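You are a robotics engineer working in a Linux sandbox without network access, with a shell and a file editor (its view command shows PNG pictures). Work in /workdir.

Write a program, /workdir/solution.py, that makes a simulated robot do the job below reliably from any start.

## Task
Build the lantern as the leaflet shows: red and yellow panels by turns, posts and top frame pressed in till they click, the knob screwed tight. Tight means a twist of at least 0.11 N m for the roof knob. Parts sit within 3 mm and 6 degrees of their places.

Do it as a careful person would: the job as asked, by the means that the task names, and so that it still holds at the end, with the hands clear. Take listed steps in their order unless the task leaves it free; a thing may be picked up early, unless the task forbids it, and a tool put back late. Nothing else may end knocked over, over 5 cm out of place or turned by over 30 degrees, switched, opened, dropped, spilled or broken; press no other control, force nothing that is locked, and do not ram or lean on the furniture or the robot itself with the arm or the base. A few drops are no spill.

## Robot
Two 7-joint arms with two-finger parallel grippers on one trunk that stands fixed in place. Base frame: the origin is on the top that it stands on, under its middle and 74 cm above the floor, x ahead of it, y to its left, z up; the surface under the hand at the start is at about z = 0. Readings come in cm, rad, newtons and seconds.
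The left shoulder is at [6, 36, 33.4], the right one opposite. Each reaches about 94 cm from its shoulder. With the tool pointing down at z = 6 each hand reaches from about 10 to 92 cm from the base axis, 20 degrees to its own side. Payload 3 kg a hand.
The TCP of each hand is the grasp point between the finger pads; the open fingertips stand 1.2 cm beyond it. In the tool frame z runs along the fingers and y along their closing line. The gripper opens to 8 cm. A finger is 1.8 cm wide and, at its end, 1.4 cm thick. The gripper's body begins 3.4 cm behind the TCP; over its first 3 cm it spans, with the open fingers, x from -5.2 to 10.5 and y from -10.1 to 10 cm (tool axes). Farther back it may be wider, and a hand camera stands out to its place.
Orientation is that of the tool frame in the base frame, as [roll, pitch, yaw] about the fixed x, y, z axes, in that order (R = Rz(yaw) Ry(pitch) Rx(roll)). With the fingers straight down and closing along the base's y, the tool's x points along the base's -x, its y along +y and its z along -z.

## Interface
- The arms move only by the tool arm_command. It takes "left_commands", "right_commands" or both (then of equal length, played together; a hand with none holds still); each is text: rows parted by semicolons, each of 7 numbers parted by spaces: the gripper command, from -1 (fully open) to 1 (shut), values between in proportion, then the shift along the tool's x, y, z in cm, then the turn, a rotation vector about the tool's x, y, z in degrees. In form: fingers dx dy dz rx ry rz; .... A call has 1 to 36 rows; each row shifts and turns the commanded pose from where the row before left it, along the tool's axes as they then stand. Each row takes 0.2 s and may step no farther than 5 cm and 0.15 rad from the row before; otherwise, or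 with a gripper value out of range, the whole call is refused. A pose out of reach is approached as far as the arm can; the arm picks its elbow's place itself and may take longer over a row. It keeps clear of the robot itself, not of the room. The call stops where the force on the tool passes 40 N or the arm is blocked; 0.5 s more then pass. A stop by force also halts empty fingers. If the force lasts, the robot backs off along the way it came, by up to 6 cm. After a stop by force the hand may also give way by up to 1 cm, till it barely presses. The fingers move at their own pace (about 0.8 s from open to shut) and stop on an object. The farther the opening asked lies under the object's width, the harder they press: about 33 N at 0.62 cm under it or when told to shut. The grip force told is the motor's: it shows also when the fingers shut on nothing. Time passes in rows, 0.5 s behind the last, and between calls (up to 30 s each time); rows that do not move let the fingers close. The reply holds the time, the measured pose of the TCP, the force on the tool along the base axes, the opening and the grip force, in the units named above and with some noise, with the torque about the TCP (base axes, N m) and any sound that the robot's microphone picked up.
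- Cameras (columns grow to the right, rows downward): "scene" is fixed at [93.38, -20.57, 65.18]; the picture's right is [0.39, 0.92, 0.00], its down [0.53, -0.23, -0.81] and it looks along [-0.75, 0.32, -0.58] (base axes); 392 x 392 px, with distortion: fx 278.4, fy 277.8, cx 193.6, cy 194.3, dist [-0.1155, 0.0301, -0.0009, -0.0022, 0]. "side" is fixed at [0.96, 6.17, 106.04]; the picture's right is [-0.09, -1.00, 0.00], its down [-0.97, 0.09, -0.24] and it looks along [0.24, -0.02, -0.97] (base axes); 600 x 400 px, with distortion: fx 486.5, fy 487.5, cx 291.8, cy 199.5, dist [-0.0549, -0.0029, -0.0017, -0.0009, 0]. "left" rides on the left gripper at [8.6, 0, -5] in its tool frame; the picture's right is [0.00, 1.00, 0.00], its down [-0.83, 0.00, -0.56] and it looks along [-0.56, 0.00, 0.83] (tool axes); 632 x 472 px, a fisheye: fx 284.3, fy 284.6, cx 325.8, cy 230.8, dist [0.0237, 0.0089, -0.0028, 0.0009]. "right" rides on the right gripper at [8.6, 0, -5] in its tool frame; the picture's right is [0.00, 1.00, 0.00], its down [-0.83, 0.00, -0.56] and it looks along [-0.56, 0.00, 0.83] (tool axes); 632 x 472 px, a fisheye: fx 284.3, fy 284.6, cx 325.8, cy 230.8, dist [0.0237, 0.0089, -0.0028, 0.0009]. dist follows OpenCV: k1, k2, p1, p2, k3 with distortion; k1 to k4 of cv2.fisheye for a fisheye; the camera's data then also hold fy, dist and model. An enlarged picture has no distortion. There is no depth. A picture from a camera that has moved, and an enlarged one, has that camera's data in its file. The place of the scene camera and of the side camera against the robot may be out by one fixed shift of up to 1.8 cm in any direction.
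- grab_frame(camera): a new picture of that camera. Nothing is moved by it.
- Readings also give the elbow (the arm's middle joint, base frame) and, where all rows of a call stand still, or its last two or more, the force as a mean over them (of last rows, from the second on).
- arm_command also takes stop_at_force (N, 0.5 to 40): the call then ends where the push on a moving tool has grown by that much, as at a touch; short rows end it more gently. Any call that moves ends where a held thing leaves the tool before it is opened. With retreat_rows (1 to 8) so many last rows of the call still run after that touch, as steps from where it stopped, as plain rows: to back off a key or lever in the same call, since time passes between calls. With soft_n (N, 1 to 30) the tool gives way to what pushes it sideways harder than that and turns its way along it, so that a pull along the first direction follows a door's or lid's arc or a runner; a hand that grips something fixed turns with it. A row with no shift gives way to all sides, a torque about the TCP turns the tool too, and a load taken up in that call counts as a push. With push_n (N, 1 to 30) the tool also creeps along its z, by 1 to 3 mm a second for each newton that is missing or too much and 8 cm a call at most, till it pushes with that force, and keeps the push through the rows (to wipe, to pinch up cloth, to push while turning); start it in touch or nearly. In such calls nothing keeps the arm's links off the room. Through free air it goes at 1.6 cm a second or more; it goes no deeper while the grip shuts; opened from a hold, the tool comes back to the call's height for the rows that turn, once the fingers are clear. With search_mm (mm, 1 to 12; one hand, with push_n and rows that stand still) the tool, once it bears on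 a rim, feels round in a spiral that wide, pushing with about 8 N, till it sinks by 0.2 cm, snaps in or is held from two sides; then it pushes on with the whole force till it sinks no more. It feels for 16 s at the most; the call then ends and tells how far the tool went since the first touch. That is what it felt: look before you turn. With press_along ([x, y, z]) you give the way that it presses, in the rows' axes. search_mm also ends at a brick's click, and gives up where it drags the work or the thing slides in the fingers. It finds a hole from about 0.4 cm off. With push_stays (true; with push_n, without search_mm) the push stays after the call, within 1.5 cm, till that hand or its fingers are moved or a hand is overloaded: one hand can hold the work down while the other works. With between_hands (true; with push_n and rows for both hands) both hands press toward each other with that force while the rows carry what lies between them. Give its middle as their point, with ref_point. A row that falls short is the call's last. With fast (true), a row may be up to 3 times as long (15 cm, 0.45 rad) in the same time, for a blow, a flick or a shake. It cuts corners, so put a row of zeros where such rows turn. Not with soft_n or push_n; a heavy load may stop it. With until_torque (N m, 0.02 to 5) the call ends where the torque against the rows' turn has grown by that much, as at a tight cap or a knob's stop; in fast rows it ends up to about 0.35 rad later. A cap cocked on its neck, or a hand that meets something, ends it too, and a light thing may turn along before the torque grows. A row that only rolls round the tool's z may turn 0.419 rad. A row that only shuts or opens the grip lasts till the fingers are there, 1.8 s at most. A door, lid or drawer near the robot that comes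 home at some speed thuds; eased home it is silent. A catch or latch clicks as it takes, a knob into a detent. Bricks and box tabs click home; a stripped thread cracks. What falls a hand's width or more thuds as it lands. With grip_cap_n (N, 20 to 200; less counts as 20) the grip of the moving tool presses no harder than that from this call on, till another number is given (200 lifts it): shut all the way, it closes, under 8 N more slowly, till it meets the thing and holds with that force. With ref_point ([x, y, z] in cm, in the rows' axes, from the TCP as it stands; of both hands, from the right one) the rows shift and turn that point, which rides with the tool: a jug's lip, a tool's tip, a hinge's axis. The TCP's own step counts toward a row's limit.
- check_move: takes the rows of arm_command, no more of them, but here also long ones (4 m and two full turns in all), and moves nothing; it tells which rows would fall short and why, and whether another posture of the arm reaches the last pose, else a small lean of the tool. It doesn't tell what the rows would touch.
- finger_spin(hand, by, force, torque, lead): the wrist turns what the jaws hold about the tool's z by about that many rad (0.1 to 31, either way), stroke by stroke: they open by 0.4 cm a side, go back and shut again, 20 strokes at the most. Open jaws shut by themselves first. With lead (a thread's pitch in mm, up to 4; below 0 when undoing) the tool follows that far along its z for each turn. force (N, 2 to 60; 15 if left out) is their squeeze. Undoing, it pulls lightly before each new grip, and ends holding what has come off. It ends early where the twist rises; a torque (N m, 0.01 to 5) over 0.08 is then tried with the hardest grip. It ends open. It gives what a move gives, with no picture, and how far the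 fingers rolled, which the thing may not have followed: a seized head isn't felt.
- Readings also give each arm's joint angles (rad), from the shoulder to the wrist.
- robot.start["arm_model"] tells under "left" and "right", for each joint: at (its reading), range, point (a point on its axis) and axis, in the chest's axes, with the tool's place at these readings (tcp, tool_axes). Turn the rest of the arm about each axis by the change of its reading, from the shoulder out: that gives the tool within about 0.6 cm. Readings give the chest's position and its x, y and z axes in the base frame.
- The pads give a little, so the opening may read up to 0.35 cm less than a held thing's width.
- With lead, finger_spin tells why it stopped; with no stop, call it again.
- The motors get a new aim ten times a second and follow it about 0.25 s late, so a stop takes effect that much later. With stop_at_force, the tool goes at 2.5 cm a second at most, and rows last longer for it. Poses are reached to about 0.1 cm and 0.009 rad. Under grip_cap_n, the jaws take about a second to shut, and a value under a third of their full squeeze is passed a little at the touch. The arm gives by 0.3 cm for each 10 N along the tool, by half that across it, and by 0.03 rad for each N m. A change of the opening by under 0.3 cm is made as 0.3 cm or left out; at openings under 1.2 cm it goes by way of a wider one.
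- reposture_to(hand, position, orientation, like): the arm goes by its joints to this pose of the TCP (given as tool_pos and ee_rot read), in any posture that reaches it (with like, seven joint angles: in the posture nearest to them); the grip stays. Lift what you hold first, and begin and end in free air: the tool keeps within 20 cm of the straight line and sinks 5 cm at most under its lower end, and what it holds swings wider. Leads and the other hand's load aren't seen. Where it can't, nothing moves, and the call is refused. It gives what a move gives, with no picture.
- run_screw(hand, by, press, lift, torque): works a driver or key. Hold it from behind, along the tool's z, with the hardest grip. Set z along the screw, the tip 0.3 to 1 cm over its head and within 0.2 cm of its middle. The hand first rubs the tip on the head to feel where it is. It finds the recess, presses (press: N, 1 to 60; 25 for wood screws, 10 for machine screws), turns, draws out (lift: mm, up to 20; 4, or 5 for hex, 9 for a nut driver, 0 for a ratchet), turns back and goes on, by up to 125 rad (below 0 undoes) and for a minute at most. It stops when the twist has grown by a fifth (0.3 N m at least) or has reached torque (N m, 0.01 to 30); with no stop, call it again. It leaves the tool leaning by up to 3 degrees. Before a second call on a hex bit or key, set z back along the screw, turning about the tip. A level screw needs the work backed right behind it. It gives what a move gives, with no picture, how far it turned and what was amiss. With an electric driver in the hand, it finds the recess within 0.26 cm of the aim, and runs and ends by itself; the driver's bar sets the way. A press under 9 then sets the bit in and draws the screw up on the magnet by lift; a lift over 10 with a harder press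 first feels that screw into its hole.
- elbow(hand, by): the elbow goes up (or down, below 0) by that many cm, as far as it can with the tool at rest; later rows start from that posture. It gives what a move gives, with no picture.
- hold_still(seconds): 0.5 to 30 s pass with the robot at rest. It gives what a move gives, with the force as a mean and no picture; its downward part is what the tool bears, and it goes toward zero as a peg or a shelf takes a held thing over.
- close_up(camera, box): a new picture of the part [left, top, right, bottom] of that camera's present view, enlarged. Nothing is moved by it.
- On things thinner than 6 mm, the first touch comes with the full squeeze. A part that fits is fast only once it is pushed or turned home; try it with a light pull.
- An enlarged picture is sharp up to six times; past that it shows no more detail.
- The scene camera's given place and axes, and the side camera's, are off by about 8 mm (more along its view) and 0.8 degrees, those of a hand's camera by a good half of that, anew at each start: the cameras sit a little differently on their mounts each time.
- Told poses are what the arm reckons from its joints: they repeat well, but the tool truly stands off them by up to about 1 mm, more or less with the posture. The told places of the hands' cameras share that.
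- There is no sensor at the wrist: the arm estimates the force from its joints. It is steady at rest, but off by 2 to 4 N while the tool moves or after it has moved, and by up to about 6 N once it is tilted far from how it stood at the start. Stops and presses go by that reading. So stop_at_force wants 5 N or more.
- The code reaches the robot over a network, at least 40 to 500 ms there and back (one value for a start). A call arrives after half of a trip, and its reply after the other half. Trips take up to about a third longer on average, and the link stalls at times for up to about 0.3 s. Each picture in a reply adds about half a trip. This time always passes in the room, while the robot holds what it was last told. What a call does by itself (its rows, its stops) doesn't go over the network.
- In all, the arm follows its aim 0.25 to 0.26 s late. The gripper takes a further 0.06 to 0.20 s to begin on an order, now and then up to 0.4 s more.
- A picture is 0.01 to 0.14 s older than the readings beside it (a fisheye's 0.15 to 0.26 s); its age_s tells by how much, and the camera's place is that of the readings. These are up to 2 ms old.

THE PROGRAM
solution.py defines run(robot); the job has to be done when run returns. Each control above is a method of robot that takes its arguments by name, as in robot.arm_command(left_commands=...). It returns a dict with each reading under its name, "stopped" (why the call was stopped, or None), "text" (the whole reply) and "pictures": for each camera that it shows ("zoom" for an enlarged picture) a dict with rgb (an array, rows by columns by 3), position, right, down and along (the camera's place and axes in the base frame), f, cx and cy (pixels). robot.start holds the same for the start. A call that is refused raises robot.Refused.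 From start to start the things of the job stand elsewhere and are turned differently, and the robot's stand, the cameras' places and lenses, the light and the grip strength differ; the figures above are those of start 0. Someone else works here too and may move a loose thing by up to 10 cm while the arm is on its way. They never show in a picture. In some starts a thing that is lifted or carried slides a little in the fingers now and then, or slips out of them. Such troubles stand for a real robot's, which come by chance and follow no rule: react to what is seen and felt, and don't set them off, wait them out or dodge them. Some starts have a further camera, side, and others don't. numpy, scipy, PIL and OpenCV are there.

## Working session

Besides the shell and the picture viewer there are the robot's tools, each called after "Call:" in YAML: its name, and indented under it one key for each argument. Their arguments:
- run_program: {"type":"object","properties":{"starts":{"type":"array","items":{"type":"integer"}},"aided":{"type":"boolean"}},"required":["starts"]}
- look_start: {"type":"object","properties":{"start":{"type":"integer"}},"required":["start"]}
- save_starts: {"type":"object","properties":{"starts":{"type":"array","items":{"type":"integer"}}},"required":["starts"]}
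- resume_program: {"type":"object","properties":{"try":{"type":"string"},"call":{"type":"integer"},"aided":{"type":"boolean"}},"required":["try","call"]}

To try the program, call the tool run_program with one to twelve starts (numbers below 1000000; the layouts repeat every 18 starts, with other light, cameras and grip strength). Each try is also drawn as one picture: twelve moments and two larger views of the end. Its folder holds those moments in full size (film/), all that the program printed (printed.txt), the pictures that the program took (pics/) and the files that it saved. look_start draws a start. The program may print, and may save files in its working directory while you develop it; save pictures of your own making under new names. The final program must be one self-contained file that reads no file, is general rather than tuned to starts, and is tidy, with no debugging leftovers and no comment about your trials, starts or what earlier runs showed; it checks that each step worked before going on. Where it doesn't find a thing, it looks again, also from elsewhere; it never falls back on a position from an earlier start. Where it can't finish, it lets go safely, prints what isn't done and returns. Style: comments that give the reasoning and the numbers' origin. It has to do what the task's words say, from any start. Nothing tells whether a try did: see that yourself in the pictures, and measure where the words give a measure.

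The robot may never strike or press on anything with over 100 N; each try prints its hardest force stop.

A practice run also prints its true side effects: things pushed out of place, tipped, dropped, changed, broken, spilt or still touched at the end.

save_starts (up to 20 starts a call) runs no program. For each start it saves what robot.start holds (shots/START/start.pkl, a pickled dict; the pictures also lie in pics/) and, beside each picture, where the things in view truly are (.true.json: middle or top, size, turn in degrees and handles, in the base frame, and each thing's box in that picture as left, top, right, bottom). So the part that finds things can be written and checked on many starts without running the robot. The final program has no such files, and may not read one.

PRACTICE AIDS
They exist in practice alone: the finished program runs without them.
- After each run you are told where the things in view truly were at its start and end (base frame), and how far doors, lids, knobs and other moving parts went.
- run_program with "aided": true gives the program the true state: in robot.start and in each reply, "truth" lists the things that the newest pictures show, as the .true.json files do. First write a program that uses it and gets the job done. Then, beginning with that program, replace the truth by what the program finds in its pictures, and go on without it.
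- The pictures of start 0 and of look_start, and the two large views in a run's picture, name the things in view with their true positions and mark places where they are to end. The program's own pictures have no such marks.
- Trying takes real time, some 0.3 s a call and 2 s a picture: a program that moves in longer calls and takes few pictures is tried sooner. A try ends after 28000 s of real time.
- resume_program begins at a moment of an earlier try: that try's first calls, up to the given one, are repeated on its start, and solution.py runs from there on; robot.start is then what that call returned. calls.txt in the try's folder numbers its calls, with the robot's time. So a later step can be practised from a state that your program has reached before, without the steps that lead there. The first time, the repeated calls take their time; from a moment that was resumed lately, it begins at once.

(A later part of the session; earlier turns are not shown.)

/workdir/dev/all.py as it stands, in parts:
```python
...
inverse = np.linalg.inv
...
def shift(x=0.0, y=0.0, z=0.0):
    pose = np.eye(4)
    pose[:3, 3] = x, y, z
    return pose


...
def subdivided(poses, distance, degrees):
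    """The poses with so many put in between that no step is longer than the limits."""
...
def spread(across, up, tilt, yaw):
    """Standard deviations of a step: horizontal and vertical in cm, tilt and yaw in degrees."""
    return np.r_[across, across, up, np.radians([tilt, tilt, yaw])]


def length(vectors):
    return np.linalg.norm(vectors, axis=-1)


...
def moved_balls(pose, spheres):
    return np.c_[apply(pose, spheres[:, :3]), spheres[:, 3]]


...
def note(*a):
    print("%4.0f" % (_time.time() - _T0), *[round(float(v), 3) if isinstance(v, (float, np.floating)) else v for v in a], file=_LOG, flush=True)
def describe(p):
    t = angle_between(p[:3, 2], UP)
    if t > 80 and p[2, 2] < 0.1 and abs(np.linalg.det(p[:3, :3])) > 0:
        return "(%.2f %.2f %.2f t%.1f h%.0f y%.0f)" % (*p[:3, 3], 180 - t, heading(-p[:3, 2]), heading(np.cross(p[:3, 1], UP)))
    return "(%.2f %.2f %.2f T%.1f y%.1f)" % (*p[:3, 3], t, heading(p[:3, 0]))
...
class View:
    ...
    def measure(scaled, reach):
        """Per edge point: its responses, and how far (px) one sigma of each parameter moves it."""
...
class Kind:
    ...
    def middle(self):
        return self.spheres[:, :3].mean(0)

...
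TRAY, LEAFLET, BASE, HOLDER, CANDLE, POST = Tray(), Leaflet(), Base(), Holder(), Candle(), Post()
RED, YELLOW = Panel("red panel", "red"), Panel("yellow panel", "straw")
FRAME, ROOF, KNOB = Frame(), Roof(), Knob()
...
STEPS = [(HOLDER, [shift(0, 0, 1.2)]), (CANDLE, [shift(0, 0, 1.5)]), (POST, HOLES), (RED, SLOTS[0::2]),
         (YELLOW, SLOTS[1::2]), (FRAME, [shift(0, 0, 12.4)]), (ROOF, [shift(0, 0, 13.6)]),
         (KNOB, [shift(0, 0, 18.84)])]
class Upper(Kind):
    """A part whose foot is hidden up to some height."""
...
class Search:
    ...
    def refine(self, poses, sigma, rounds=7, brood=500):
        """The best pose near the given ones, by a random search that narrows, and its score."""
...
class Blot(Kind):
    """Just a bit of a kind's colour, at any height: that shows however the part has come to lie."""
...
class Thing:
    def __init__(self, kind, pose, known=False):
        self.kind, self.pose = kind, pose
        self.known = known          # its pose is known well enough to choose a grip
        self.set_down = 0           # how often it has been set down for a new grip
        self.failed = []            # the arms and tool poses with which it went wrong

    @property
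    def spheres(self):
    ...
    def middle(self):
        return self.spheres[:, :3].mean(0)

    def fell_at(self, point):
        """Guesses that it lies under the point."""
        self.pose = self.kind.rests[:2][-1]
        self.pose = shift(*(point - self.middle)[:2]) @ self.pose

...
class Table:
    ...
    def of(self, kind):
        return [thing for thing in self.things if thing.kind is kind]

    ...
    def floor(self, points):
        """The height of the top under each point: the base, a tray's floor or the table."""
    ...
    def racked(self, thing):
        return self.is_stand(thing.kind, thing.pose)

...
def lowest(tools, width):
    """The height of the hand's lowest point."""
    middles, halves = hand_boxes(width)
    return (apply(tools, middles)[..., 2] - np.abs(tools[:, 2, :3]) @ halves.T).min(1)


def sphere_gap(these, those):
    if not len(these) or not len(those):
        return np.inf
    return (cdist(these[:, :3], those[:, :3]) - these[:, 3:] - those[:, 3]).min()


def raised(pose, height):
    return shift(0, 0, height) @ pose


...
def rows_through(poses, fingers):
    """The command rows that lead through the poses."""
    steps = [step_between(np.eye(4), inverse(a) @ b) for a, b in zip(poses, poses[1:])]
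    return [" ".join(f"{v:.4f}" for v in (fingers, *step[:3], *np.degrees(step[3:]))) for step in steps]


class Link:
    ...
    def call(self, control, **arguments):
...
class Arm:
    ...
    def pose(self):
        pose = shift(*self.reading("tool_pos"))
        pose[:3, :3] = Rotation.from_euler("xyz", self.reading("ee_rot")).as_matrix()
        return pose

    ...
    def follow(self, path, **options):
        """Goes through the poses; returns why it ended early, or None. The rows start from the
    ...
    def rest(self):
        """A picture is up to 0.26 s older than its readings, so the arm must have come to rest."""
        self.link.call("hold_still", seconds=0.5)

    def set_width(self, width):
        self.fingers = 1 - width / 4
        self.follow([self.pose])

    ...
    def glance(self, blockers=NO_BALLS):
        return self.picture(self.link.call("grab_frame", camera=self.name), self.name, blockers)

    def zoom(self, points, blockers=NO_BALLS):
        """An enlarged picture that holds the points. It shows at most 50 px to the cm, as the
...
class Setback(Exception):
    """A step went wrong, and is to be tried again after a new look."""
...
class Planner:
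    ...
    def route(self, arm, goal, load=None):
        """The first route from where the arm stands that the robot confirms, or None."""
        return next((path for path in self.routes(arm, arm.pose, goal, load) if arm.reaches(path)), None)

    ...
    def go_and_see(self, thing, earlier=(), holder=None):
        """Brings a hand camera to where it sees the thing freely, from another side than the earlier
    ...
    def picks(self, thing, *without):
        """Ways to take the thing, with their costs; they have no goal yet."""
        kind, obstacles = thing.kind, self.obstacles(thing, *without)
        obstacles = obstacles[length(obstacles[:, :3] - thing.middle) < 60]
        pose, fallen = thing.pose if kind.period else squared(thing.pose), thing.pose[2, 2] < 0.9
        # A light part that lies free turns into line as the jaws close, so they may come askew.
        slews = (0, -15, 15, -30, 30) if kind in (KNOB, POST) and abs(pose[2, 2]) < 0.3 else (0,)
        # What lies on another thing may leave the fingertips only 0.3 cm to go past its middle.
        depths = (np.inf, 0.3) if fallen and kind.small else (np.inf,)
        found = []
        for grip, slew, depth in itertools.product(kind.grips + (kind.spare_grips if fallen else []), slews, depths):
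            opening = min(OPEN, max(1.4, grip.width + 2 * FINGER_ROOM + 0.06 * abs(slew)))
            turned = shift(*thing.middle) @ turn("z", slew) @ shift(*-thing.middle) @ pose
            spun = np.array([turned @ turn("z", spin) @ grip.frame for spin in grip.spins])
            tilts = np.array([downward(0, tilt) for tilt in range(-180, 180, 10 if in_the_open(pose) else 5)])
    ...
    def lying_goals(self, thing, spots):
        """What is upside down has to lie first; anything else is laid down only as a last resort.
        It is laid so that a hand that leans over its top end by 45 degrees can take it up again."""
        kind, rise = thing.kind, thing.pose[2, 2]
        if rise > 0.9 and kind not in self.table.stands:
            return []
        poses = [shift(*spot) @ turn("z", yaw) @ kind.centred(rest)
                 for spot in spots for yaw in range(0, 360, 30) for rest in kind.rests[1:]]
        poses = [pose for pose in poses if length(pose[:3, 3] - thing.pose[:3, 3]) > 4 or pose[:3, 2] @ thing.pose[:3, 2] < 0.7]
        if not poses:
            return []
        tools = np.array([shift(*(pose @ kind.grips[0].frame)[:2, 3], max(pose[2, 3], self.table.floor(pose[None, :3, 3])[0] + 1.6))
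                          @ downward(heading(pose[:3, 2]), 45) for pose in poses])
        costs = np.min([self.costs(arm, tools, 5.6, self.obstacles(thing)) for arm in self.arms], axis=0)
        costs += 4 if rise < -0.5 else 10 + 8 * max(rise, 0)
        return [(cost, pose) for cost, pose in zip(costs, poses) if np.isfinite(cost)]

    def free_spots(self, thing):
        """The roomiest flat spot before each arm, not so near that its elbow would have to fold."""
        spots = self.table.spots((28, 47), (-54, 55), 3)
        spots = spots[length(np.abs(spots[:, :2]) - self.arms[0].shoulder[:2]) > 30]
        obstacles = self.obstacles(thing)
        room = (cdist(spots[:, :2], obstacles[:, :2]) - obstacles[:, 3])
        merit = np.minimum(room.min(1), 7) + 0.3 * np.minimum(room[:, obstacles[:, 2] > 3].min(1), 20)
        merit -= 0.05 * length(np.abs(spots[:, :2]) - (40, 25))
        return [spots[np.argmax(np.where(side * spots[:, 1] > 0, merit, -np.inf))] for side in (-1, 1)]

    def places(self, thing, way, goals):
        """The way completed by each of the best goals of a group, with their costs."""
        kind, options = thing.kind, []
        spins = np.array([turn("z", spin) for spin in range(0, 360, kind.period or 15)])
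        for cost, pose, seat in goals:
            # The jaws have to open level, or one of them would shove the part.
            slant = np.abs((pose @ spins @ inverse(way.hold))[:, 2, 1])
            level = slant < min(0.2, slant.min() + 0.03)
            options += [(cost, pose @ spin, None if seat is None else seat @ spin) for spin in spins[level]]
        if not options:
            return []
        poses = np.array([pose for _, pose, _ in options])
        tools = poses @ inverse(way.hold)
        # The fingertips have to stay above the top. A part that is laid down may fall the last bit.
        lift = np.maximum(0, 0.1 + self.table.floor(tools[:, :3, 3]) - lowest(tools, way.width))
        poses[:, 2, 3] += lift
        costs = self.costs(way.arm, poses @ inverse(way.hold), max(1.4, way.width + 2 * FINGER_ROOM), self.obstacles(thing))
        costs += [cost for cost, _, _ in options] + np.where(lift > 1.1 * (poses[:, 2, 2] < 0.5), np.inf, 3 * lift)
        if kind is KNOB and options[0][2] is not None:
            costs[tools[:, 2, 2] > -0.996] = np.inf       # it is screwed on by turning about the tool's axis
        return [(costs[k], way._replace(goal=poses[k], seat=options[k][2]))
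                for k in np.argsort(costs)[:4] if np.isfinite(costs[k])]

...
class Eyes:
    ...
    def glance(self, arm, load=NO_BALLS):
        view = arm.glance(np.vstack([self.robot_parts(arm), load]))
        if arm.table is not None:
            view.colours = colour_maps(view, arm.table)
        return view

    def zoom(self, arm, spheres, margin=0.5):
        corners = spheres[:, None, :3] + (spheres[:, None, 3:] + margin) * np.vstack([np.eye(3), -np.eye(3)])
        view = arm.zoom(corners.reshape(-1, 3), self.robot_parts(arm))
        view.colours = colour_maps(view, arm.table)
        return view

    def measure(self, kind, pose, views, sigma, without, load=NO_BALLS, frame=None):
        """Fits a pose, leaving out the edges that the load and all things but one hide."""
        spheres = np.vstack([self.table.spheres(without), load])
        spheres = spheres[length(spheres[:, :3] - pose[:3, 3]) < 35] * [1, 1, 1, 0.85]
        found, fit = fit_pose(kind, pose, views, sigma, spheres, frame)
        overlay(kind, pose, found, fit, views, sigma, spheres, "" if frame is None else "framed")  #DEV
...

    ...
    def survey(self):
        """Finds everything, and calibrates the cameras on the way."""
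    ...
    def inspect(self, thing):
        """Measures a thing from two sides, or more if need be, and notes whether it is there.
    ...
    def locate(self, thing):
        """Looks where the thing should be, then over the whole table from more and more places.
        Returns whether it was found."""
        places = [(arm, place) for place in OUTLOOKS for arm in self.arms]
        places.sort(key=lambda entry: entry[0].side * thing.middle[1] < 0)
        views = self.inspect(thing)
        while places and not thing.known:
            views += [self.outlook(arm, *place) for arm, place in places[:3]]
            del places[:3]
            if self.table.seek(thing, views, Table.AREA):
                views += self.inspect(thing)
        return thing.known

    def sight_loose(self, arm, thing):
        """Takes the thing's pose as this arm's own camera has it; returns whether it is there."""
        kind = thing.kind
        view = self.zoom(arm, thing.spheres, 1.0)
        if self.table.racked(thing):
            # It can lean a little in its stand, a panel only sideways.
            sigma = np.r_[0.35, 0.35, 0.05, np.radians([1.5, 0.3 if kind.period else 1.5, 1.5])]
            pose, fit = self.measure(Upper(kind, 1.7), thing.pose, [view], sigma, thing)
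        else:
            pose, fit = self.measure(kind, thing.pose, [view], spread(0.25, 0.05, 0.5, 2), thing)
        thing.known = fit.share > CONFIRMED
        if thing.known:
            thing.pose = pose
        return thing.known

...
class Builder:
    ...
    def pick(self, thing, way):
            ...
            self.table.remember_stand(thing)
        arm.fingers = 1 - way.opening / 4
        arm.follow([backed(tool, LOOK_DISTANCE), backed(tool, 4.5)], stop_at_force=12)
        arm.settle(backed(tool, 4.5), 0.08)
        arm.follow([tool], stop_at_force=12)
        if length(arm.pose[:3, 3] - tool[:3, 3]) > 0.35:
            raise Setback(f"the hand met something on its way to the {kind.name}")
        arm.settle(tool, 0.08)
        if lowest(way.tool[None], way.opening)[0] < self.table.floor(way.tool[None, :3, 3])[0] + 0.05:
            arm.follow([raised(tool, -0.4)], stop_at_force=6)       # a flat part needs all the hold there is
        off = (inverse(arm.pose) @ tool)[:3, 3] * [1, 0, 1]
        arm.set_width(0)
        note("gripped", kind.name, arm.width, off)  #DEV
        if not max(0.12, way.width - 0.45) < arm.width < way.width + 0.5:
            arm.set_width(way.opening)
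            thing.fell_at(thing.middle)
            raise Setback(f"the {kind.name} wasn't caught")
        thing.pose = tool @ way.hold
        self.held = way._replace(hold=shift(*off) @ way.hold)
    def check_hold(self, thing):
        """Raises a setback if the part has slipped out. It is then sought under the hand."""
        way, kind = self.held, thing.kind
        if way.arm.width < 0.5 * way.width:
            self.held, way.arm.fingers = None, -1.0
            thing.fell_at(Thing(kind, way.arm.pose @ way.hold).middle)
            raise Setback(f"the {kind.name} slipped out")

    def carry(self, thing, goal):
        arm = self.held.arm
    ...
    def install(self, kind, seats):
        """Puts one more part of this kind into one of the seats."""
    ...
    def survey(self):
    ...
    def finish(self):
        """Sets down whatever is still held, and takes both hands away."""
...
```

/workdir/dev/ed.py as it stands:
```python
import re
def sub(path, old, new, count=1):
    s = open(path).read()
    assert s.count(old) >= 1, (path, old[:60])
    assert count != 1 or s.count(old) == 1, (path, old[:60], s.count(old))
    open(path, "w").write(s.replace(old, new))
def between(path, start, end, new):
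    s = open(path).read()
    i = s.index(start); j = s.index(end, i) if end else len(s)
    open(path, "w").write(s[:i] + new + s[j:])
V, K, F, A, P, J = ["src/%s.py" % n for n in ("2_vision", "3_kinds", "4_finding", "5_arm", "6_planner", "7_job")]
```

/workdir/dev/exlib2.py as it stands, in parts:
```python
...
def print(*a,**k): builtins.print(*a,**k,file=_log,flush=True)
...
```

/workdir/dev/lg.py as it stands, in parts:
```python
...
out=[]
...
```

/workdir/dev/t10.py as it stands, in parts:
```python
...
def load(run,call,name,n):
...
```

```bash
cd /workdir && cat > /tmp/e3.py <<'E'
exec(open("dev/ed.py").read())
sub(P,'''        kind, obstacles = thing.kind, self.obstacles(thing, *without)
        obstacles = obstacles[length(obstacles[:, :3] - thing.middle) < 60]
''','''        kind, obstacles = thing.kind, self.obstacles(thing, *without)
        if kind.period and kind.small and abs(thing.pose[2, 1]) > 0.9:
            # A flat panel is only 0.3 cm thick, so the fingertips may touch what it lies on.
            obstacles[obstacles[:, 2] + obstacles[:, 3] < thing.middle[2] + 0.4, 3] -= 0.45
''')
sub(P,'''        costs = np.min([self.costs(arm, tools, 5.6, self.obstacles(thing)) for arm in self.arms], axis=0)
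        costs += 4 if rise < -0.5 else 10 + 8 * max(rise, 0)
        return [(cost, pose) for cost, pose in zip(costs, poses) if np.isfinite(cost)]
''','''        obstacles, rack = self.obstacles(thing), self.table.stands.get(kind)
        costs = np.min([self.costs(arm, tools, 5.6, obstacles) for arm in self.arms
                        if not rack or arm.side * rack[0][1, 3] > 0], axis=0)       # the one that reaches the rack
        costs += 4 if rise < -0.5 else 10 + 8 * max(rise, 0)
        return [(cost, pose) for cost, pose in zip(costs, poses)
                if np.isfinite(cost) and sphere_gap(moved_balls(pose, kind.spheres), obstacles) > 1]
''')
between(P,'    def free_spots(self, thing):','    def places(self','''    def free_spots(self, thing):
        """The roomiest flat spot before each arm and between the two, not so near to an arm that
        its elbow would have to fold."""
        spots = self.table.spots((16, 47), (-54, 55), 3)
        spots = spots[length(np.abs(spots[:, :2]) - self.arms[0].shoulder[:2]) > 30]
        obstacles = self.obstacles(thing)
        room = cdist(spots[:, :2], obstacles[:, :2]) - obstacles[:, 3]
        merit = np.minimum(room.min(1), 7) + 0.3 * np.minimum(room[:, obstacles[:, 2] > 3].min(1), 20)
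        merit -= 0.05 * length(np.abs(spots[:, :2]) - (40, 25))
        best = [np.argmax(np.where(np.abs(spots[:, 1] - y) <= 18, merit, -np.inf)) for y in (-36, 0, 36)]
        return [spots[k] for k in best if room[k].min() > 4]

''')
sub(J,'''        if lowest(way.tool[None], way.opening)[0] < self.table.floor(way.tool[None, :3, 3])[0] + 0.05:
            arm.follow([raised(tool, -0.4)], stop_at_force=6)       # a flat part needs all the hold there is
''','''        if isinstance(kind, Panel) and abs(thing.pose[2, 1]) > 0.9:
            arm.follow([raised(tool, -0.5)], stop_at_force=6)       # lying flat, it needs all the hold there is
''')
sub(P,'if kind.period and kind.small and abs(thing.pose[2, 1]) > 0.9:','if isinstance(kind, Panel) and abs(thing.pose[2, 1]) > 0.9:')
E
python3 /tmp/e3.py; (timeout 400 python3 dev/t11.py 1 70 red,yel > /tmp/s1.txt 2>&1 & timeout 400 python3 dev/t11.py 3 60 pos,pos,can,hol,kno > /tmp/s2.txt 2>&1; wait; for f in /tmp/s1.txt /tmp/s2.txt; do grep -c "^L" $f; grep "^L" $f | grep -o "moves [0-9]*" | sort | uniq -c | xargs; grep -A5 "^L.*FAIL" $f | cut -c1-160; done)
```

```text
70
2 moves 0 3 moves 1 31 moves 2 20 moves 3 12 moves 4 2 moves 5
L15 yellow panel 0 (33.02 4.49 2.35 t90.0 h-171 y54) lantern [37. -5.] moves 0 FAIL 6s
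      yellow pNONE (33.02 4.49 2.35 t90.0 h-171 y54)
        in the way None None
      yellow pNONE (33.02 4.49 2.35 t90.0 h-171 y54)
        in the way None None
      yellow pNONE (33.02 4.49 2.35 t90.0 h-171 y54)
--
L8 yellow panel 0 (43.81 21.88 2.05 t90.0 h110 y-25) lantern [34.  7.] moves 0 FAIL 6s
      yellow pNONE (43.81 21.88 2.05 t90.0 h110 y-25)
        in the way None None
      yellow pNONE (43.81 21.88 2.05 t90.0 h110 y-25)
        in the way None None
      yellow pNONE (43.81 21.88 2.05 t90.0 h110 y-25)
--
L10 red panel 0 (36.70 19.29 2.05 t90.0 h-133 y92) lantern [31.  4.] moves 1 FAIL 5s
      red paneNONE (36.70 19.29 2.05 t90.0 h-133 y92)
        in the way yellow panel (40.34 40.59 0.60 T0.0 y90.4)
      yellow p 117 WAY 9.4 left (40.34 40.59 10.20 t20.0 h0 y0) -> (36.14 40.56 10.20 t20.0 h0 y0) False 4.4
      red paneNONE (36.70 19.29 2.05 t90.0 h-133 y92)
        in the way None None
--
L6 red panel 1 (23.71 25.75 0.75 t90.0 h93 y-42) lantern [36.  0.] moves 1 FAIL 4s
      red paneNONE (23.71 25.75 0.75 t90.0 h93 y-42)
        in the way yellow panel (45.63 35.56 0.60 T0.0 y90.0)
      yellow p 121 WAY 8.4 left (45.63 35.56 9.50 t0.0 h90 y-90) -> (41.43 35.56 9.50 t0.0 h90 y-90) False 0.3
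      red paneNONE (23.71 25.75 0.75 t90.0 h93 y-42)
        in the way None None
--
L10 red panel 1 (26.44 13.22 2.05 t90.0 h-161 y64) lantern [31.  4.] moves 1 FAIL 9s
      red paneNONE (26.44 13.22 2.05 t90.0 h-161 y64)
        in the way yellow panel (40.34 40.59 0.60 T0.0 y90.4)
      yellow p 134 WAY 9.4 left (40.34 40.59 10.20 t20.0 h0 y0) -> (36.14 40.56 10.20 t20.0 h0 y0) False 4.4
      red paneNONE (26.44 13.22 2.05 t90.0 h-161 y64)
        in the way None None
57
4 moves 0 32 moves 1 19 moves 2 2 moves 3
L14 post 1 (36.85 -37.06 2.10 t90.0 h-78 y102) lantern [ 35. -10.] moves 0 FAIL 13s
      post    NONE (36.85 -37.06 2.10 t90.0 h-78 y102)
        in the way None None
      post    NONE (36.85 -37.06 2.10 t90.0 h-78 y102)
        in the way None None
      post    NONE (36.85 -37.06 2.10 t90.0 h-78 y102)
--
L3 post 4 (20.09 -23.32 1.20 t90.0 h99 y-81) lantern [34. -0.] moves 0 FAIL 4s
      post    NONE (20.09 -23.32 1.20 t90.0 h99 y-81)
        in the way None None
      post    NONE (20.09 -23.32 1.20 t90.0 h99 y-81)
        in the way None None
      post    NONE (20.09 -23.32 1.20 t90.0 h99 y-81)
--
L10 post 1 (43.00 -18.97 2.10 t90.0 h-38 y142) lantern [31.  4.] moves 0 FAIL 16s
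      post    NONE (43.00 -18.97 2.10 t90.0 h-38 y142)
        in the way None None
      post    NONE (43.00 -18.97 2.10 t90.0 h-38 y142)
        in the way None None
      post    NONE (43.00 -18.97 2.10 t90.0 h-38 y142)
--
L0 post 0 (31.71 -7.35 2.00 t90.0 h135 y-45) lantern [32.  5.] moves 0 FAIL 16s
      post    NONE (31.71 -7.35 2.00 t90.0 h135 y-45)
        in the way None None
      post    NONE (31.71 -7.35 2.00 t90.0 h135 y-45)
        in the way None None
      post    NONE (31.71 -7.35 2.00 t90.0 h135 y-45)
```

```bash
cd /workdir && cat > /tmp/e4.py <<'E'
exec(open("dev/ed.py").read())
sub(F,'''        self.failed = []            # the arms and tool poses with which it went wrong
''','''        self.failed = []            # the arms and tool poses with which it went wrong
        self.perch = None           # its place on the lantern, if it fell while over that
''')
sub(J,'''        views = self.inspect(thing)
        while places and not thing.known:
''','''        if thing.perch is not None and self.sight_perched(thing):
            return True
        views = self.inspect(thing)
        while places and not thing.known:
''')
sub(J,'''    def sight_loose(self, arm, thing):
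''','''    def sight_perched(self, thing):
        """Whether a part that fell over its seat has stayed there, in it or askew on it."""
        kind, seated, fallen, wholes, zooms = thing.kind, thing.perch, thing.pose, [], []
        thing.pose = seated
        for _ in range(2):
            arm = self.planner.go_and_see(thing, wholes)
            arm.rest()
            wholes.append(self.glance(arm))
            zooms.append(self.zoom(arm, thing.spheres, 2.0 if kind.small else 5.0))
        search = self.table.search(kind, wholes, thing, self.table.lantern)
        starts = [seated, raised(seated, kind.fitting.depth)]
        starts += [search.refine(starts[1][None], spread(2, 1, 10, 15), 10)[0] for _ in range(3)]
        pose, fit = max((self.measure(Upper(kind, kind.fitting.depth * kind.small), start, zooms, spread(0.3, 0.3, 3, 3), thing)
                         for start in starts), key=lambda entry: entry[1].share * entry[1].count)
        note("perched", kind.name, describe(pose), fit.share, fit.count)  #DEV
        thing.known, thing.perch = fit.share > 0.65 and fit.count > 30, None
        thing.pose = pose if thing.known else fallen
        return thing.known

    def sight_loose(self, arm, thing):
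''')
sub(J,'''            thing.fell_at(Thing(kind, way.arm.pose @ way.hold).middle)
''','''            thing.fell_at(Thing(kind, way.arm.pose @ way.hold).middle)
            if way.seat is not None and length((thing.middle - way.goal[:3, 3])[:2]) < (4 if kind.small else 9):
                thing.perch = way.goal
''')
E
python3 /tmp/e4.py; cat > dev/harness.txt <<'E'

_BASES = {0: [31.3, 5.1], 1: [41.2, 0.1], 2: [36.3, 0.5], 3: [33.5, -0.4], 4: [39.3, -10.6], 5: [38.5, -10.5], 6: [35.8, 0.6], 7: [33.1, -4.9], 8: [33.8, 6.5], 9: [27.5, 5.7], 10: [30.5, 4.4], 11: [36.5, 5.5], 12: [32.5, -0.9], 13: [39.4, -6.1], 14: [35.4, -10.0], 15: [36.5, -4.8], 16: [39.0, 0.0], 17: [27.8, -5.6]}
def _layout(robot):
    base = [o for o in robot.start["truth"] if "base" in o["name"]][0]["centre"]
    return min(_BASES, key=lambda l: length(np.array(base[:2]) - _BASES[l]))
_PLAN, _BUILDER = [], []
def _let_fall(arm, poses, part, width):
    rows = rows_through(poses, arm.fingers); k = int(part * (len(rows) - 1))
    rows = rows[:k] + rows_through(poses[k:k + 3], 1 - min(8, width + 1.5) / 4)
    for j in range(0, len(rows), 36): arm.link.call("arm_command", **{f"{arm.name}_commands": ";".join(rows[j:j + 36])})
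    arm.rest(); arm.set_width(0)
_travel = Planner.travel
def _dropping(self, arm, goal, load=None):
    if load and _PLAN and _PLAN[0][0] is load[0].kind and load[1].seat is not None and not (isinstance(_PLAN[0][1], float) and _PLAN[0][1] > 1):
        _, part = _PLAN.pop(0)
        if isinstance(part, tuple):
            note("FAKE MOVE", part)
            lantern = self.table.lantern; lantern.pose = shift(*part) @ lantern.pose
            _BUILDER[0].held = _BUILDER[0].held._replace(goal=lantern.pose @ load[1].seat)
            return _travel(self, arm, shift(*part) @ goal, load)
        if part > 0:
            _let_fall(arm, subdivided([arm.pose, *self.route(arm, goal, load)], 4.5, 7.5), part, load[1].width)
            note("FORCED DROP", load[0].kind.name, describe(arm.pose @ load[1].hold))
            raise Setback("forced")
    _travel(self, arm, goal, load)
Planner.travel = _dropping
_lower = Builder.lower
def _lowering(self, thing, offsets):
    way = self.held
    if _PLAN and _PLAN[0][0] is thing.kind and way.seat is not None and isinstance(_PLAN[0][1], float) and _PLAN[0][1] > 1:
        _, part = _PLAN.pop(0); arm = way.arm; aimed = way.goal @ inverse(way.hold)
        poses = subdivided([arm.pose, raised(aimed, arm.pose[2, 3] - aimed[2, 3]), raised(aimed, thing.kind.fitting.depth + 0.5)], 1.5, 7.5)
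        _let_fall(arm, poses, part - 1, way.width)
        note("FORCED DROP", thing.kind.name, describe(arm.pose @ way.hold))
        self.check_hold(thing)
    return _lower(self, thing, offsets)
Builder.lower = _lowering
_whole = run
def _drops(robot, plan, kinds=None):
    _PLAN[:] = plan
    b = Builder(robot); _BUILDER.append(b)
    try:
        b.survey()
        for kind in kinds or [kind for kind, seats in STEPS for _ in seats]:
            try: b.install(kind, dict(STEPS)[kind])
            except Unfinished as reason:
                print("Stopped", reason); note("STOPPED", reason)
                if b.held or not kinds: break
                for t in b.table.of(kind):
                    if not b.table.racked(t): t.kind = Blot(kind)
    except Unfinished as reason:
        print("Stopped", reason); note("STOPPED", reason)
    b.finish()
E
cat dev/harness.txt > /tmp/h2.py; cat >> /tmp/h2.py <<'E'
def run(robot):
    l = _layout(robot); note("layout", l)
    if l == 4: _drops(robot, [(HOLDER, 0.5), (HOLDER, 1.3), (CANDLE, 0.6), (CANDLE, 0.8), (CANDLE, 1.5), (POST, (5, -4, 0))], [HOLDER, CANDLE, POST])
    elif l == 5: _drops(robot, [(RED, 0.55), (YELLOW, 0.7), (RED, 0.4), (YELLOW, 0.9)], [RED, YELLOW, RED, YELLOW])
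    elif l == 15: _drops(robot, [(POST, 0.3), (POST, 0.7), (POST, 0.9), (POST, 1.4), (POST, 0.5)], [POST] * 5)
    else: _drops(robot, [(RED, 0.8), (FRAME, 0.7), (FRAME, 1.6), (ROOF, 0.6), (ROOF, 1.6), (KNOB, 0.9)])
E
python3 dev/build.py /tmp/h2.py; (timeout 1500 python3 dev/t11.py 5 150 red,yel,pos > /tmp/s3.txt 2>&1 &)
```

```text
2444 lines
```

Call:
run_program:
  starts: [58,59,69,56]
  aided: true

```text
start 58: the program ran to its end; ended at 972 s after 534 calls; force stops 0; side effects: none; picture: runs/036_start58/film.png
truly, at the start (base frame, cm): lantern base middle [39.3, -10.6, 1.2], turned -90.0 degrees; candle holder middle [25.1, -6.9, 1.4], turned 20.0 degrees; battery candle middle [12.1, 11.4, 3.5], turned -128.0 degrees; fish panel middle [29.4, 25.5, 6.1], turned -90.0 degrees; blossom panel middle [38.0, 25.5, 6.1], turned -90.0 degrees; fish panel middle [33.6, 25.5, 6.1], turned -90.0 degrees; blossom panel middle [42.2, 25.5, 6.1], turned -90.0 degrees; fish panel middle [46.4, 25.5, 6.1], turned -90.0 degrees; blossom panel middle [50.4, 25.5, 6.1], turned -90.0 degrees; lantern roof middle [41.5, -32.2, 2.9], turned -90.0 degrees; lantern post middle [27.5, -46.5, 6.7], turned -90.0 degrees; lantern post middle [31.7, -46.5, 6.7], turned -90.0 degrees; lantern post middle [35.9, -46.5, 6.7], turned -90.0 degrees; lantern post middle [40.1, -46.5, 6.7], turned -90.0 degrees; lantern post middle [44.3, -46.5, 6.7], turned -90.0 degrees; lantern post middle [48.5, -46.5, 6.7], turned -90.0 degrees
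truly, at the end (base frame, cm): lantern base middle [45.6, -8.7, 1.2], turned -89.0 degrees; candle holder middle [45.6, -8.8, 2.6], turned -160.0 degrees; battery candle middle [45.6, -8.7, 5.0], turned 86.0 degrees; fish panel middle [29.4, 25.4, 6.1], turned -90.0 degrees; blossom panel middle [38.0, 25.5, 6.1], turned -90.0 degrees; fish panel middle [33.6, 25.4, 6.1], turned -90.0 degrees; blossom panel middle [42.2, 25.5, 6.1], turned -90.0 degrees; fish panel middle [46.4, 25.5, 6.1], turned -90.0 degrees; blossom panel middle [50.3, 25.5, 6.1], turned -90.0 degrees; lantern roof middle [41.5, -32.2, 2.9], turned -90.0 degrees; lantern post middle [27.5, -46.5, 6.7], turned -90.0 degrees; lantern post middle [31.7, -46.5, 6.7], turned -90.0 degrees; lantern post middle [35.9, -46.5, 6.7], turned -90.0 degrees; lantern post middle [40.1, -46.5, 6.7], turned -90.0 degrees; lantern post middle [44.3, -46.5, 6.7], turned -90.0 degrees; lantern post middle [40.4, -11.8, 7.3], turned 47.0 degrees
Trying again: the candle holder slipped out.
Trying again: the hand met something on its way to the candle holder.
Trying again: the candle holder slipped out.
Trying again: the candle slipped out.
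Trying again: the candle slipped out.
Trying again: the candle slipped out.

start 59: the program crashed; ended at 738 s after 375 calls; force stops 0; side effects: none; picture: runs/036_start59/film.png
truly, at the start (base frame, cm): lantern base middle [38.5, -10.5, 1.2], turned -92.0 degrees; candle holder middle [23.2, -9.7, 1.4], turned -132.0 degrees; battery candle middle [18.2, 15.1, 3.5], turned 35.0 degrees; fish panel middle [28.3, 27.2, 6.1], turned -90.0 degrees; blossom panel middle [36.9, 27.2, 6.1], turned -90.0 degrees; fish panel middle [32.5, 27.2, 6.1], turned -90.0 degrees; blossom panel middle [41.1, 27.1, 6.1], turned -90.0 degrees; fish panel middle [45.3, 27.1, 6.1], turned -90.0 degrees; blossom panel middle [49.3, 27.1, 6.1], turned -90.0 degrees; lantern roof middle [41.2, -31.8, 2.9], turned -90.0 degrees; lantern post middle [27.2, -46.1, 6.7], turned -90.0 degrees; lantern post middle [31.4, -46.1, 6.7], turned -90.0 degrees; lantern post middle [35.6, -46.1, 6.7], turned -90.0 degrees; lantern post middle [39.8, -46.1, 6.7], turned -90.0 degrees; lantern post middle [44.0, -46.1, 6.7], turned -90.0 degrees; lantern post middle [48.2, -46.1, 6.7], turned -90.0 degrees
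truly, at the end (base frame, cm): lantern base middle [38.6, -10.6, 1.2], turned -91.0 degrees; candle holder middle [23.2, -9.7, 1.4], turned -132.0 degrees; battery candle middle [18.2, 15.1, 3.5], turned 35.0 degrees; fish panel middle [28.3, 27.2, 6.1], turned -90.0 degrees; blossom panel middle [37.0, 27.2, 6.1], turned -90.0 degrees; fish panel middle [34.9, 22.4, 2.2], turned -1.0 degrees; blossom panel middle [41.1, 27.1, 6.1], turned -90.0 degrees; fish panel middle [41.0, -15.0, 6.7], turned 29.0 degrees; blossom panel middle [36.2, -6.0, 6.7], turned 29.0 degrees; lantern roof middle [41.2, -31.8, 2.9], turned -90.0 degrees; lantern post middle [27.2, -46.1, 6.7], turned -90.0 degrees; lantern post middle [31.4, -46.1, 6.7], turned -90.0 degrees; lantern post middle [35.6, -46.1, 6.7], turned -90.0 degrees; lantern post middle [39.8, -46.1, 6.7], turned -90.0 degrees; lantern post middle [44.0, -46.1, 6.7], turned -90.0 degrees; lantern post middle [48.2, -46.1, 6.7], turned -90.0 degrees
Trying again: the red panel slipped out.
Trying again: the yellow panel slipped out.
Trying again: the red panel slipped out.
Stopped the red panel couldn't be put in
Traceback (most recent call last):
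  File "solution.py", line 2442, in run
    elif l == 5: _drops(robot, [(RED, 0.55), (YELLOW, 0.7), (RED, 0.4), (YELLOW, 0.9)], [RED, YELLOW, RED, YELLOW])
                 ~~~~~~^^^^^^^^^^^^^^^^^^^^^^^^^^^^^^^^^^^^^^^^^^^^^^^^^^^^^^^^^^^^^^^^^^^^^^^^^^^^^^^^^^^^^^^^^^^^
  File "solution.py", line 2430, in _drops
    try: b.install(kind, dict(STEPS)[kind])
         ~~~~~~~~~^^^^^^^^^^^^^^^^^^^^^^^^^
  File "solution.py", line 2340, in install
    note("=====", kind.name, describe(thing.pose), self.link.readings["clock"], "call", self.link.count); checkpoint(self)  #DEV
                                                                                                          ~~~~~~~~~~^^^^^^
  File "solution.py", line 156, in checkpoint
    _pickle.dump(dict(things=[(x.kind.name, x.pose.tolist(), bool(x.known), x.set_down) for x in t.things], parts=[(k.name, p.tolist()) for k, p in t.lantern.kind.parts],
                               ^^^^^^^^^^^
AttributeError: 'Blot' object has no attribute 'name'

start 69: the program crashed; ended at 447 s after 287 calls; force stops 0; side effects: ln post5 is still touched; picture: runs/036_start69/film.png
truly, at the start (base frame, cm): lantern base middle [36.5, -4.7, 1.2], turned -98.0 degrees; candle holder middle [30.0, 17.2, 2.0], turned 47.0 degrees; battery candle middle [14.5, -0.6, 3.5], turned 73.0 degrees; fish panel middle [29.4, 30.5, 6.1], turned -90.0 degrees; blossom panel middle [38.0, 30.5, 6.1], turned -90.0 degrees; fish panel middle [33.6, 30.5, 6.1], turned -90.0 degrees; blossom panel middle [42.2, 30.5, 6.1], turned -90.0 degrees; fish panel middle [46.4, 30.5, 6.1], turned -90.0 degrees; blossom panel middle [50.4, 30.5, 6.1], turned -90.0 degrees; lantern roof middle [31.5, -28.8, 3.4], turned -166.0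 degrees; lantern post middle [27.5, -41.5, 6.7], turned -90.0 degrees; lantern post middle [31.7, -41.5, 6.7], turned -90.0 degrees; lantern post middle [35.9, -41.5, 6.7], turned -90.0 degrees; lantern post middle [40.1, -41.5, 6.7], turned -90.0 degrees; lantern post middle [44.3, -41.5, 6.7], turned -90.0 degrees; lantern post middle [48.5, -41.5, 6.7], turned -90.0 degrees
truly, at the end (base frame, cm): lantern base middle [36.5, -4.7, 1.2], turned -98.0 degrees; candle holder middle [30.0, 17.2, 2.0], turned 47.0 degrees; battery candle middle [14.5, -0.6, 3.5], turned 73.0 degrees; fish panel middle [29.4, 30.5, 6.1], turned -90.0 degrees; blossom panel middle [38.0, 30.5, 6.1], turned -90.0 degrees; fish panel middle [33.6, 30.5, 6.1], turned -90.0 degrees; blossom panel middle [42.2, 30.5, 6.1], turned -90.0 degrees; fish panel middle [46.4, 30.5, 6.1], turned -90.0 degrees; blossom panel middle [50.4, 30.5, 6.1], turned -90.0 degrees; lantern roof middle [31.5, -28.8, 3.4], turned -166.0 degrees; lantern post middle [27.5, -41.5, 6.7], turned -90.0 degrees; lantern post middle [31.7, -41.5, 6.7], turned -90.0 degrees; lantern post middle [35.9, -41.5, 6.7], turned -90.0 degrees; lantern post middle [40.1, -41.5, 6.7], turned -90.0 degrees; lantern post middle [44.3, -41.5, 6.7], turned -90.0 degrees; lantern post middle [43.1, -15.1, 1.9], turned -4.0 degrees
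Looking again: the roof wasn't found.
Looking again: the roof wasn't found.
Looking again: the roof wasn't found.
Trying again: the post slipped out.
Trying again: the post slipped out.
Traceback (most recent call last):
  File "solution.py", line 2443, in run
    elif l == 15: _drops(robot, [(POST, 0.3), (POST, 0.7), (POST, 0.9), (POST, 1.4), (POST, 0.5)], [POST] * 5)
                  ~~~~~~^^^^^^^^^^^^^^^^^^^^^^^^^^^^^^^^^^^^^^^^^^^^^^^^^^^^^^^^^^^^^^^^^^^^^^^^^^^^^^^^^^^^^^
  File "solution.py", line 2430, in _drops
    try: b.install(kind, dict(STEPS)[kind])
         ~~~~~~~~~^^^^^^^^^^^^^^^^^^^^^^^^^
  File "solution.py", line 2343, in install
    if mover is None or self.move(mover, free if mover is thing else []):
                        ~~~~~~~~~^^^^^^^^^^^^^^^^^^^^^^^^^^^^^^^^^^^^^^^
  File "solution.py", line 2323, in move
    self.put(thing, seats)
    ~~~~~~~~^^^^^^^^^^^^^^
  File "solution.py", line 2180, in put
    self.aim(thing, doubtful=misses % 2 == 1)
    ~~~~~~~~^^^^^^^^^^^^^^^^^^^^^^^^^^^^^^^^^
  File "solution.py", line 2128, in aim
    self.carry(thing, hover)
    ~~~~~~~~~~^^^^^^^^^^^^^^
  File "solution.py", line 2110, in carry
    self.planner.travel(arm, goal, (thing, self.held))
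    ~~~~~~~~~~~~~~~~~~~^^^^^^^^^^^^^^^^^^^^^^^^^^^^^^^
  File "solution.py", line 2407, in _dropping
    _let_fall(arm, subdivided([arm.pose, *self.route(arm, goal, load)], 4.5, 7.5), part, load[1].width)
                              ^^^^^^^^^^^^^^^^^^^^^^^^^^^^^^^^^^^^^^^^
TypeError: Value after * must be an iterable, not NoneType

start 56: the program ran to its end; ended at 2030 s after 1363 calls; force stops 0; side effects: ln frame was dropped, not set down; ln knob was dropped, not set down; ln roof was dropped, not set down; picture: runs/036_start56/film.png
truly, at the start (base frame, cm): lantern base middle [36.3, 0.5, 1.2], turned -87.0 degrees; candle holder middle [14.5, 10.1, 1.4], turned -153.0 degrees; battery candle middle [19.2, 1.2, 3.5], turned 47.0 degrees; fish panel middle [24.4, 35.5, 6.1], turned -90.0 degrees; blossom panel middle [33.1, 35.5, 6.1], turned -90.0 degrees; fish panel middle [28.6, 35.5, 6.1], turned -90.0 degrees; blossom panel middle [37.3, 35.5, 6.1], turned -90.0 degrees; fish panel middle [41.5, 35.5, 6.1], turned -90.0 degrees; blossom panel middle [45.4, 35.5, 6.1], turned -90.0 degrees; lantern roof middle [35.2, -21.5, 2.9], turned -92.0 degrees; lantern post middle [20.6, -35.2, 6.7], turned -92.0 degrees; lantern post middle [24.8, -35.4, 6.7], turned -92.0 degrees; lantern post middle [29.0, -35.6, 6.7], turned -92.0 degrees; lantern post middle [33.2, -35.7, 6.7], turned -92.0 degrees; lantern post middle [37.4, -35.9, 6.7], turned -92.0 degrees; lantern post middle [41.6, -36.1, 6.7], turned -92.0 degrees
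truly, at the end (base frame, cm): lantern base middle [36.1, 0.3, 1.2], turned -88.0 degrees; candle holder middle [36.2, 0.3, 2.6], turned 171.0 degrees; battery candle middle [36.2, 0.3, 5.0], turned 3.0 degrees; fish panel middle [38.8, -4.1, 6.7], turned 32.0 degrees; blossom panel middle [41.3, 0.5, 6.7], turned -89.0 degrees; fish panel middle [38.6, 4.9, 6.7], turned 152.0 degrees; blossom panel middle [33.7, -4.2, 6.7], turned 152.0 degrees; fish panel middle [30.9, 0.1, 6.7], turned 91.0 degrees; blossom panel middle [33.3, 4.7, 6.7], turned -148.0 degrees; lantern roof middle [36.1, 0.4, 15.9], turned -69.0 degrees; lantern post middle [41.4, -2.5, 7.3], turned -132.0 degrees; lantern post middle [41.2, 3.5, 7.3], turned -13.0 degrees; lantern post middle [30.8, 3.1, 7.3], turned 121.0 degrees; lantern post middle [35.9, 6.3, 7.3], turned -179.0 degrees; lantern post middle [36.3, -5.7, 7.3], turned -59.0 degrees; lantern post middle [31.0, -2.9, 7.3], turned -103.0 degrees
Trying again: the red panel slipped out.
Trying again: the red panel slipped out.
Trying again: the top frame slipped out.
Trying again: the top frame slipped out.
Trying again: the roof slipped out.
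Trying again: the roof slipped out.
Trying again: the knob slipped out.
```

```bash
cd /workdir; python3 dev/lg.py 036_start69 | cut -c1-200 | head -120
```

```text
 0 layout 15
 24 found tray (39.18 21.54 0.00 T0.0 y-0.2) 0.463
 24 found tray (37.28 -30.81 0.00 T0.0 y1.0) 0.377
 24 found leaflet (70.82 -4.64 0.00 T0.0 y0.8) 0.508
 24 found roof (6.58 -35.56 0.00 T0.0 y15.4) 0.101
 24 SETBACK the roof wasn't found
 49 found tray (39.15 21.50 0.00 T0.0 y-0.3) 0.468
 49 found tray (37.32 -30.81 0.00 T0.0 y1.0) 0.387
 49 found leaflet (71.01 -4.66 -0.00 T0.0 y1.0) 0.514
 49 found roof (6.44 -35.00 0.00 T0.0 y-0.8) 0.099
 49 SETBACK the roof wasn't found
 73 found tray (39.16 21.49 0.00 T0.0 y-0.3) 0.466
 74 found tray (37.32 -30.81 0.00 T0.0 y1.2) 0.388
 74 found leaflet (70.80 -4.66 0.00 T0.0 y0.9) 0.5
 74 found roof (60.26 10.06 0.00 T0.0 y1.3) 0.105
 74 SETBACK the roof wasn't found
 98 found tray (39.18 21.57 0.00 T0.0 y-0.2) 0.462
 98 found tray (37.24 -30.82 0.00 T0.0 y1.2) 0.389
 99 found leaflet (71.00 -5.96 0.00 T0.0 y0.9) 0.502
 99 found roof (31.41 -29.22 0.60 T0.0 y31.1) 0.437
 99 found lantern (35.89 -4.71 0.00 T0.0 y20.9) 0.686
 99 found top frame (43.41 16.24 0.60 T0.0 y40.2) 0.638
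 103 fit#1 base (37.34 -5.36 0.70 T0.3 y22.4) sh 0.98 n206 err [ 0.85 -0.65 0.7 ] tilt 0 yaw -98.0
 106 fit#2 base (35.95 -5.50 0.67 T0.3 y22.3) sh 1.00 n220 err [-0.55 -0.8 0.67] tilt 0 yaw -98.0
 109 fit#3 base (35.66 -5.54 0.94 T0.0 y22.3) sh 0.88 n179 err [-0.84 -0.84 0.94] tilt 0 yaw -98.0
 112 fit#4 base (35.79 -4.04 0.72 T0.3 y22.3) sh 1.00 n211 err [-0.72 0.66 0.72] tilt 0 yaw -98.0
 113 mount right [-0.501 0.372 1.026 0.005 -0.008 0.008 0.684 -0.002 0.013] 0.976 [0.03 0.018 0.018 0.001 0.001 0.003 0.008 0.009 0.003]
 121 fit#5 base (36.89 -4.30 -0.55 T0.0 y21.4) sh 0.97 n206 err [ 0.39 0.4 -0.55] tilt 0 yaw -98.0
 125 fit#6 base (36.04 -4.22 -0.53 T0.1 y21.4) sh 1.00 n217 err [-0.46 0.48 -0.53] tilt 0 yaw -98.0
 128 fit#7 base (35.86 -4.06 -0.57 T0.4 y21.4) sh 0.91 n185 err [-0.64 0.63 -0.57] tilt 0 yaw -98.0
 131 fit#8 base (35.94 -5.12 -0.56 T0.1 y21.4) sh 1.00 n203 err [-0.55 -0.41 -0.56] tilt 0 yaw -98.0
 131 mount left [ 0.296 0.573 -0.194 -0.005 0.005 -0.004 -0.162 0.011 0. ] 0.968 [0.032 0.02 0.021 0.001 0.001 0.003 0.008 0.008 0.003]
 132 found tray (40.02 20.93 0.00 T0.0 y-0.5) 0.706
 132 found tray (37.93 -30.55 0.00 T0.0 y0.1) 0.593
 132 found leaflet (71.69 -6.18 0.00 T0.0 y0.3) 0.647
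 132 found roof (31.72 -28.48 0.60 T0.0 y-10.5) 0.726
 132 found lantern (36.47 -4.73 0.00 T0.0 y18.3) 0.925
 132 found top frame (43.71 15.80 0.60 T0.0 y-15.3) 0.904
 133 found candle holder (29.82 17.17 0.60 T0.0 y-10.8) 0.567
 139 found knob (14.18 -25.13 1.28 t90.0 h-120 y60) 0.576
 139 found candle (14.50 -0.19 0.00 T0.0 y27.8) 0.82
 139 ===== post (48.45 -41.28 0.60 T0.0 y90.1) 252.7 call 164
 145 WAY 0.4 right (48.45 -41.28 10.00 t0.0 h135 y-45) -> (31.70 -0.98 10.60 t0.0 h52 y-128) True 1.2
 148 fit#9 post (48.56 -41.48 0.61 T0.1 y90.1) sh 0.98 n107 err [ 0.08 0.02 -0.04] tilt 0 yaw -90.0
 151 gripped post 1.16 [ 0.023 -0. 0.018]
 154 FORCED DROP post (43.80 -29.97 6.08 T0.1 y168.9)
 154 SETBACK the post slipped out
 154 ===== post (37.62 -29.96 0.60 t90.0 h-180 y0) 284.6 call 180
 154 twisted [-0.546 -0.185 0.756 2.772 0.255 0.52 -0.613]
 156 UNTWIST right (42.00 -30.08 39.96 t0.0 h99 y9) [ 0.157 -0.614 0.005 2.48 0.002 1.274 0.005]
 159 seek post (44.99 -31.43 1.20 t90.0 h-64 y116) 0.707
 161 twisted [ 0.761 -0.358 -0.637 2.721 -0.319 0.742 -2.747]
 163 UNTWIST right (41.99 -29.94 40.05 t0.1 h99 y9) [ 0.152 -0.614 0.014 2.48 0.005 1.276 0.005]
 166 seek post (39.62 -20.64 1.20 t90.0 h116 y-64) 0.684
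 168 fit#10 post framed (38.53 -19.51 1.22 t89.9 h116 y-64) sh 0.79 n192 err [-0.08 0.27 0.02] tilt 90 yaw 27.0
 168 fit#11 post framed (44.03 -30.57 1.21 t90.0 h-64 y-64) sh 0.98 n238 err [0.04 0.04 0. ] tilt 90 yaw 27.0
 168 identify post (44.03 -30.57 1.21 t90.0 h-64 y-64) 0.975 0.954 #11
 169 WAY 32.3 right (43.05 -28.60 2.58 t15.0 h27 y-64) -> (43.36 -50.01 1.93 t0.0 h-95 y90) False 1.2
 172 fit#12 post (44.02 -30.58 1.21 t89.9 h-64 y-64) sh 0.96 n110 err [0.02 0.04 0. ] tilt 90 yaw 27.0
 175 gripped post 1.01 [ 0.025 -0. -0.014]
 182 fit#13 post framed (43.04 -47.80 4.72 t89.8 h92 y-88) sh 0.26 n28 err [-0.18 -0.05 -0.1 ] tilt 89 yaw 179.0
 192 fit#14 post framed (43.07 -47.80 4.68 t89.9 h92 y-88) sh 0.27 n34 err [-0.03 -0.05 -0.13] tilt 89 yaw 179.0
 192 fit#15 post framed (43.03 -47.89 3.74 t94.8 h92 y-89) sh 0.27 n34 err [-0.07 -0.11 -0.56] tilt 89 yaw 179.0
 192 fit#16 post framed (43.05 -47.90 3.63 t95.1 h92 y-90) sh 0.28 n36 err [-0.07 -0.12 -0.62] tilt 89 yaw 179.0
 198 touch 0.015 [0. 0.] [ 0.016 -0.054] [-0.5 1.7 1.9]
 199 ===== post (43.00 -47.81 0.60 t90.0 h90 y-90) 363.4 call 233
 203 seek post (43.10 -46.97 0.60 t90.0 h90 y-90) 0.665
 204 twisted [ 0.401 -0.312 -0.88 2.632 -0.354 0.749 -2.798]
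 208 UNTWIST right (42.01 -53.95 39.99 t0.2 h-145 y-26) [-0.48 -0.49 0.014 2.388 0.01 1.243 -0.023]
 211 seek post (41.94 -58.73 0.60 t90.0 h-93 y87) 0.685
 213 fit#17 post framed (42.39 -60.19 0.61 t90.0 h-92 y88) sh 0.80 n194 err [ 0.08 -0.24 0.01] tilt 90 yaw 178.0
 213 fit#18 post framed (42.79 -47.83 0.61 t89.9 h88 y88) sh 0.98 n239 err [ 0.09 0.02 -0. ] tilt 90 yaw 178.0
 213 identify post (42.79 -47.83 0.61 t89.9 h88 y88) 0.98 0.958 #18
 216 WAY 8.3 right (42.48 -57.23 1.61 t50.1 h-92 y-92) -> (31.47 -6.12 10.60 t40.0 h52 y-128) True 1.2
 220 fit#19 post (42.78 -47.72 0.63 t89.9 h88 y88) sh 0.97 n123 err [0.09 0.13 0.01] tilt 90 yaw 178.0
 221 gripped post 1.12 [-0.008 0. 0.023]
 226 ! 260 ['heard: thud']
 227 FORCED DROP post (43.87 -15.37 15.90 T35.8 y150.5)
 227 SETBACK the post slipped out
 227 ===== post (36.28 -12.03 0.60 t90.0 h-180 y0) 408.6 call 262
 231 seek post (43.73 -10.37 0.60 t90.0 h82 y-98) 0.72
 232 twisted [-0.014 -0.194 0.613 2.592 0.168 0.71 0.461]
 234 UNTWIST right (42.02 -12.08 39.96 t0.2 h-86 y33) [ 0.576 -0.394 0.009 2.307 0.007 1.227 -0.002]
 237 seek post (45.24 -7.87 0.60 t90.0 h74 y-106) 0.69
 239 fit#20 post framed (41.69 -20.71 3.34 t75.6 h-104 y-83) sh 0.99 n232 err [ 0.12 0.07 -0.06] tilt 104 yaw -3.0
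 239 fit#21 post framed (44.60 -9.09 0.30 T75.9 y-22.9) sh 0.78 n195 err [ 0.18 0.32 -0.12] tilt 104 yaw -3.0
 239 identify post (41.69 -20.71 3.34 t75.6 h-104 y-83) 0.987 0.91 #21
 246 WAY 10.3 right (43.46 -13.67 1.61 t24.4 h76 y-104) -> (30.94 -6.84 8.67 t80.0 h37 y37) True 1.2
 250 fit#22 post (41.63 -20.82 3.35 t75.6 h-104 y-83) sh 0.96 n114 err [ 0.06 -0.04 -0.06] tilt 104 yaw -3.0
 252 gripped post 1.12 [ 0.029 -0. 0.002]
```

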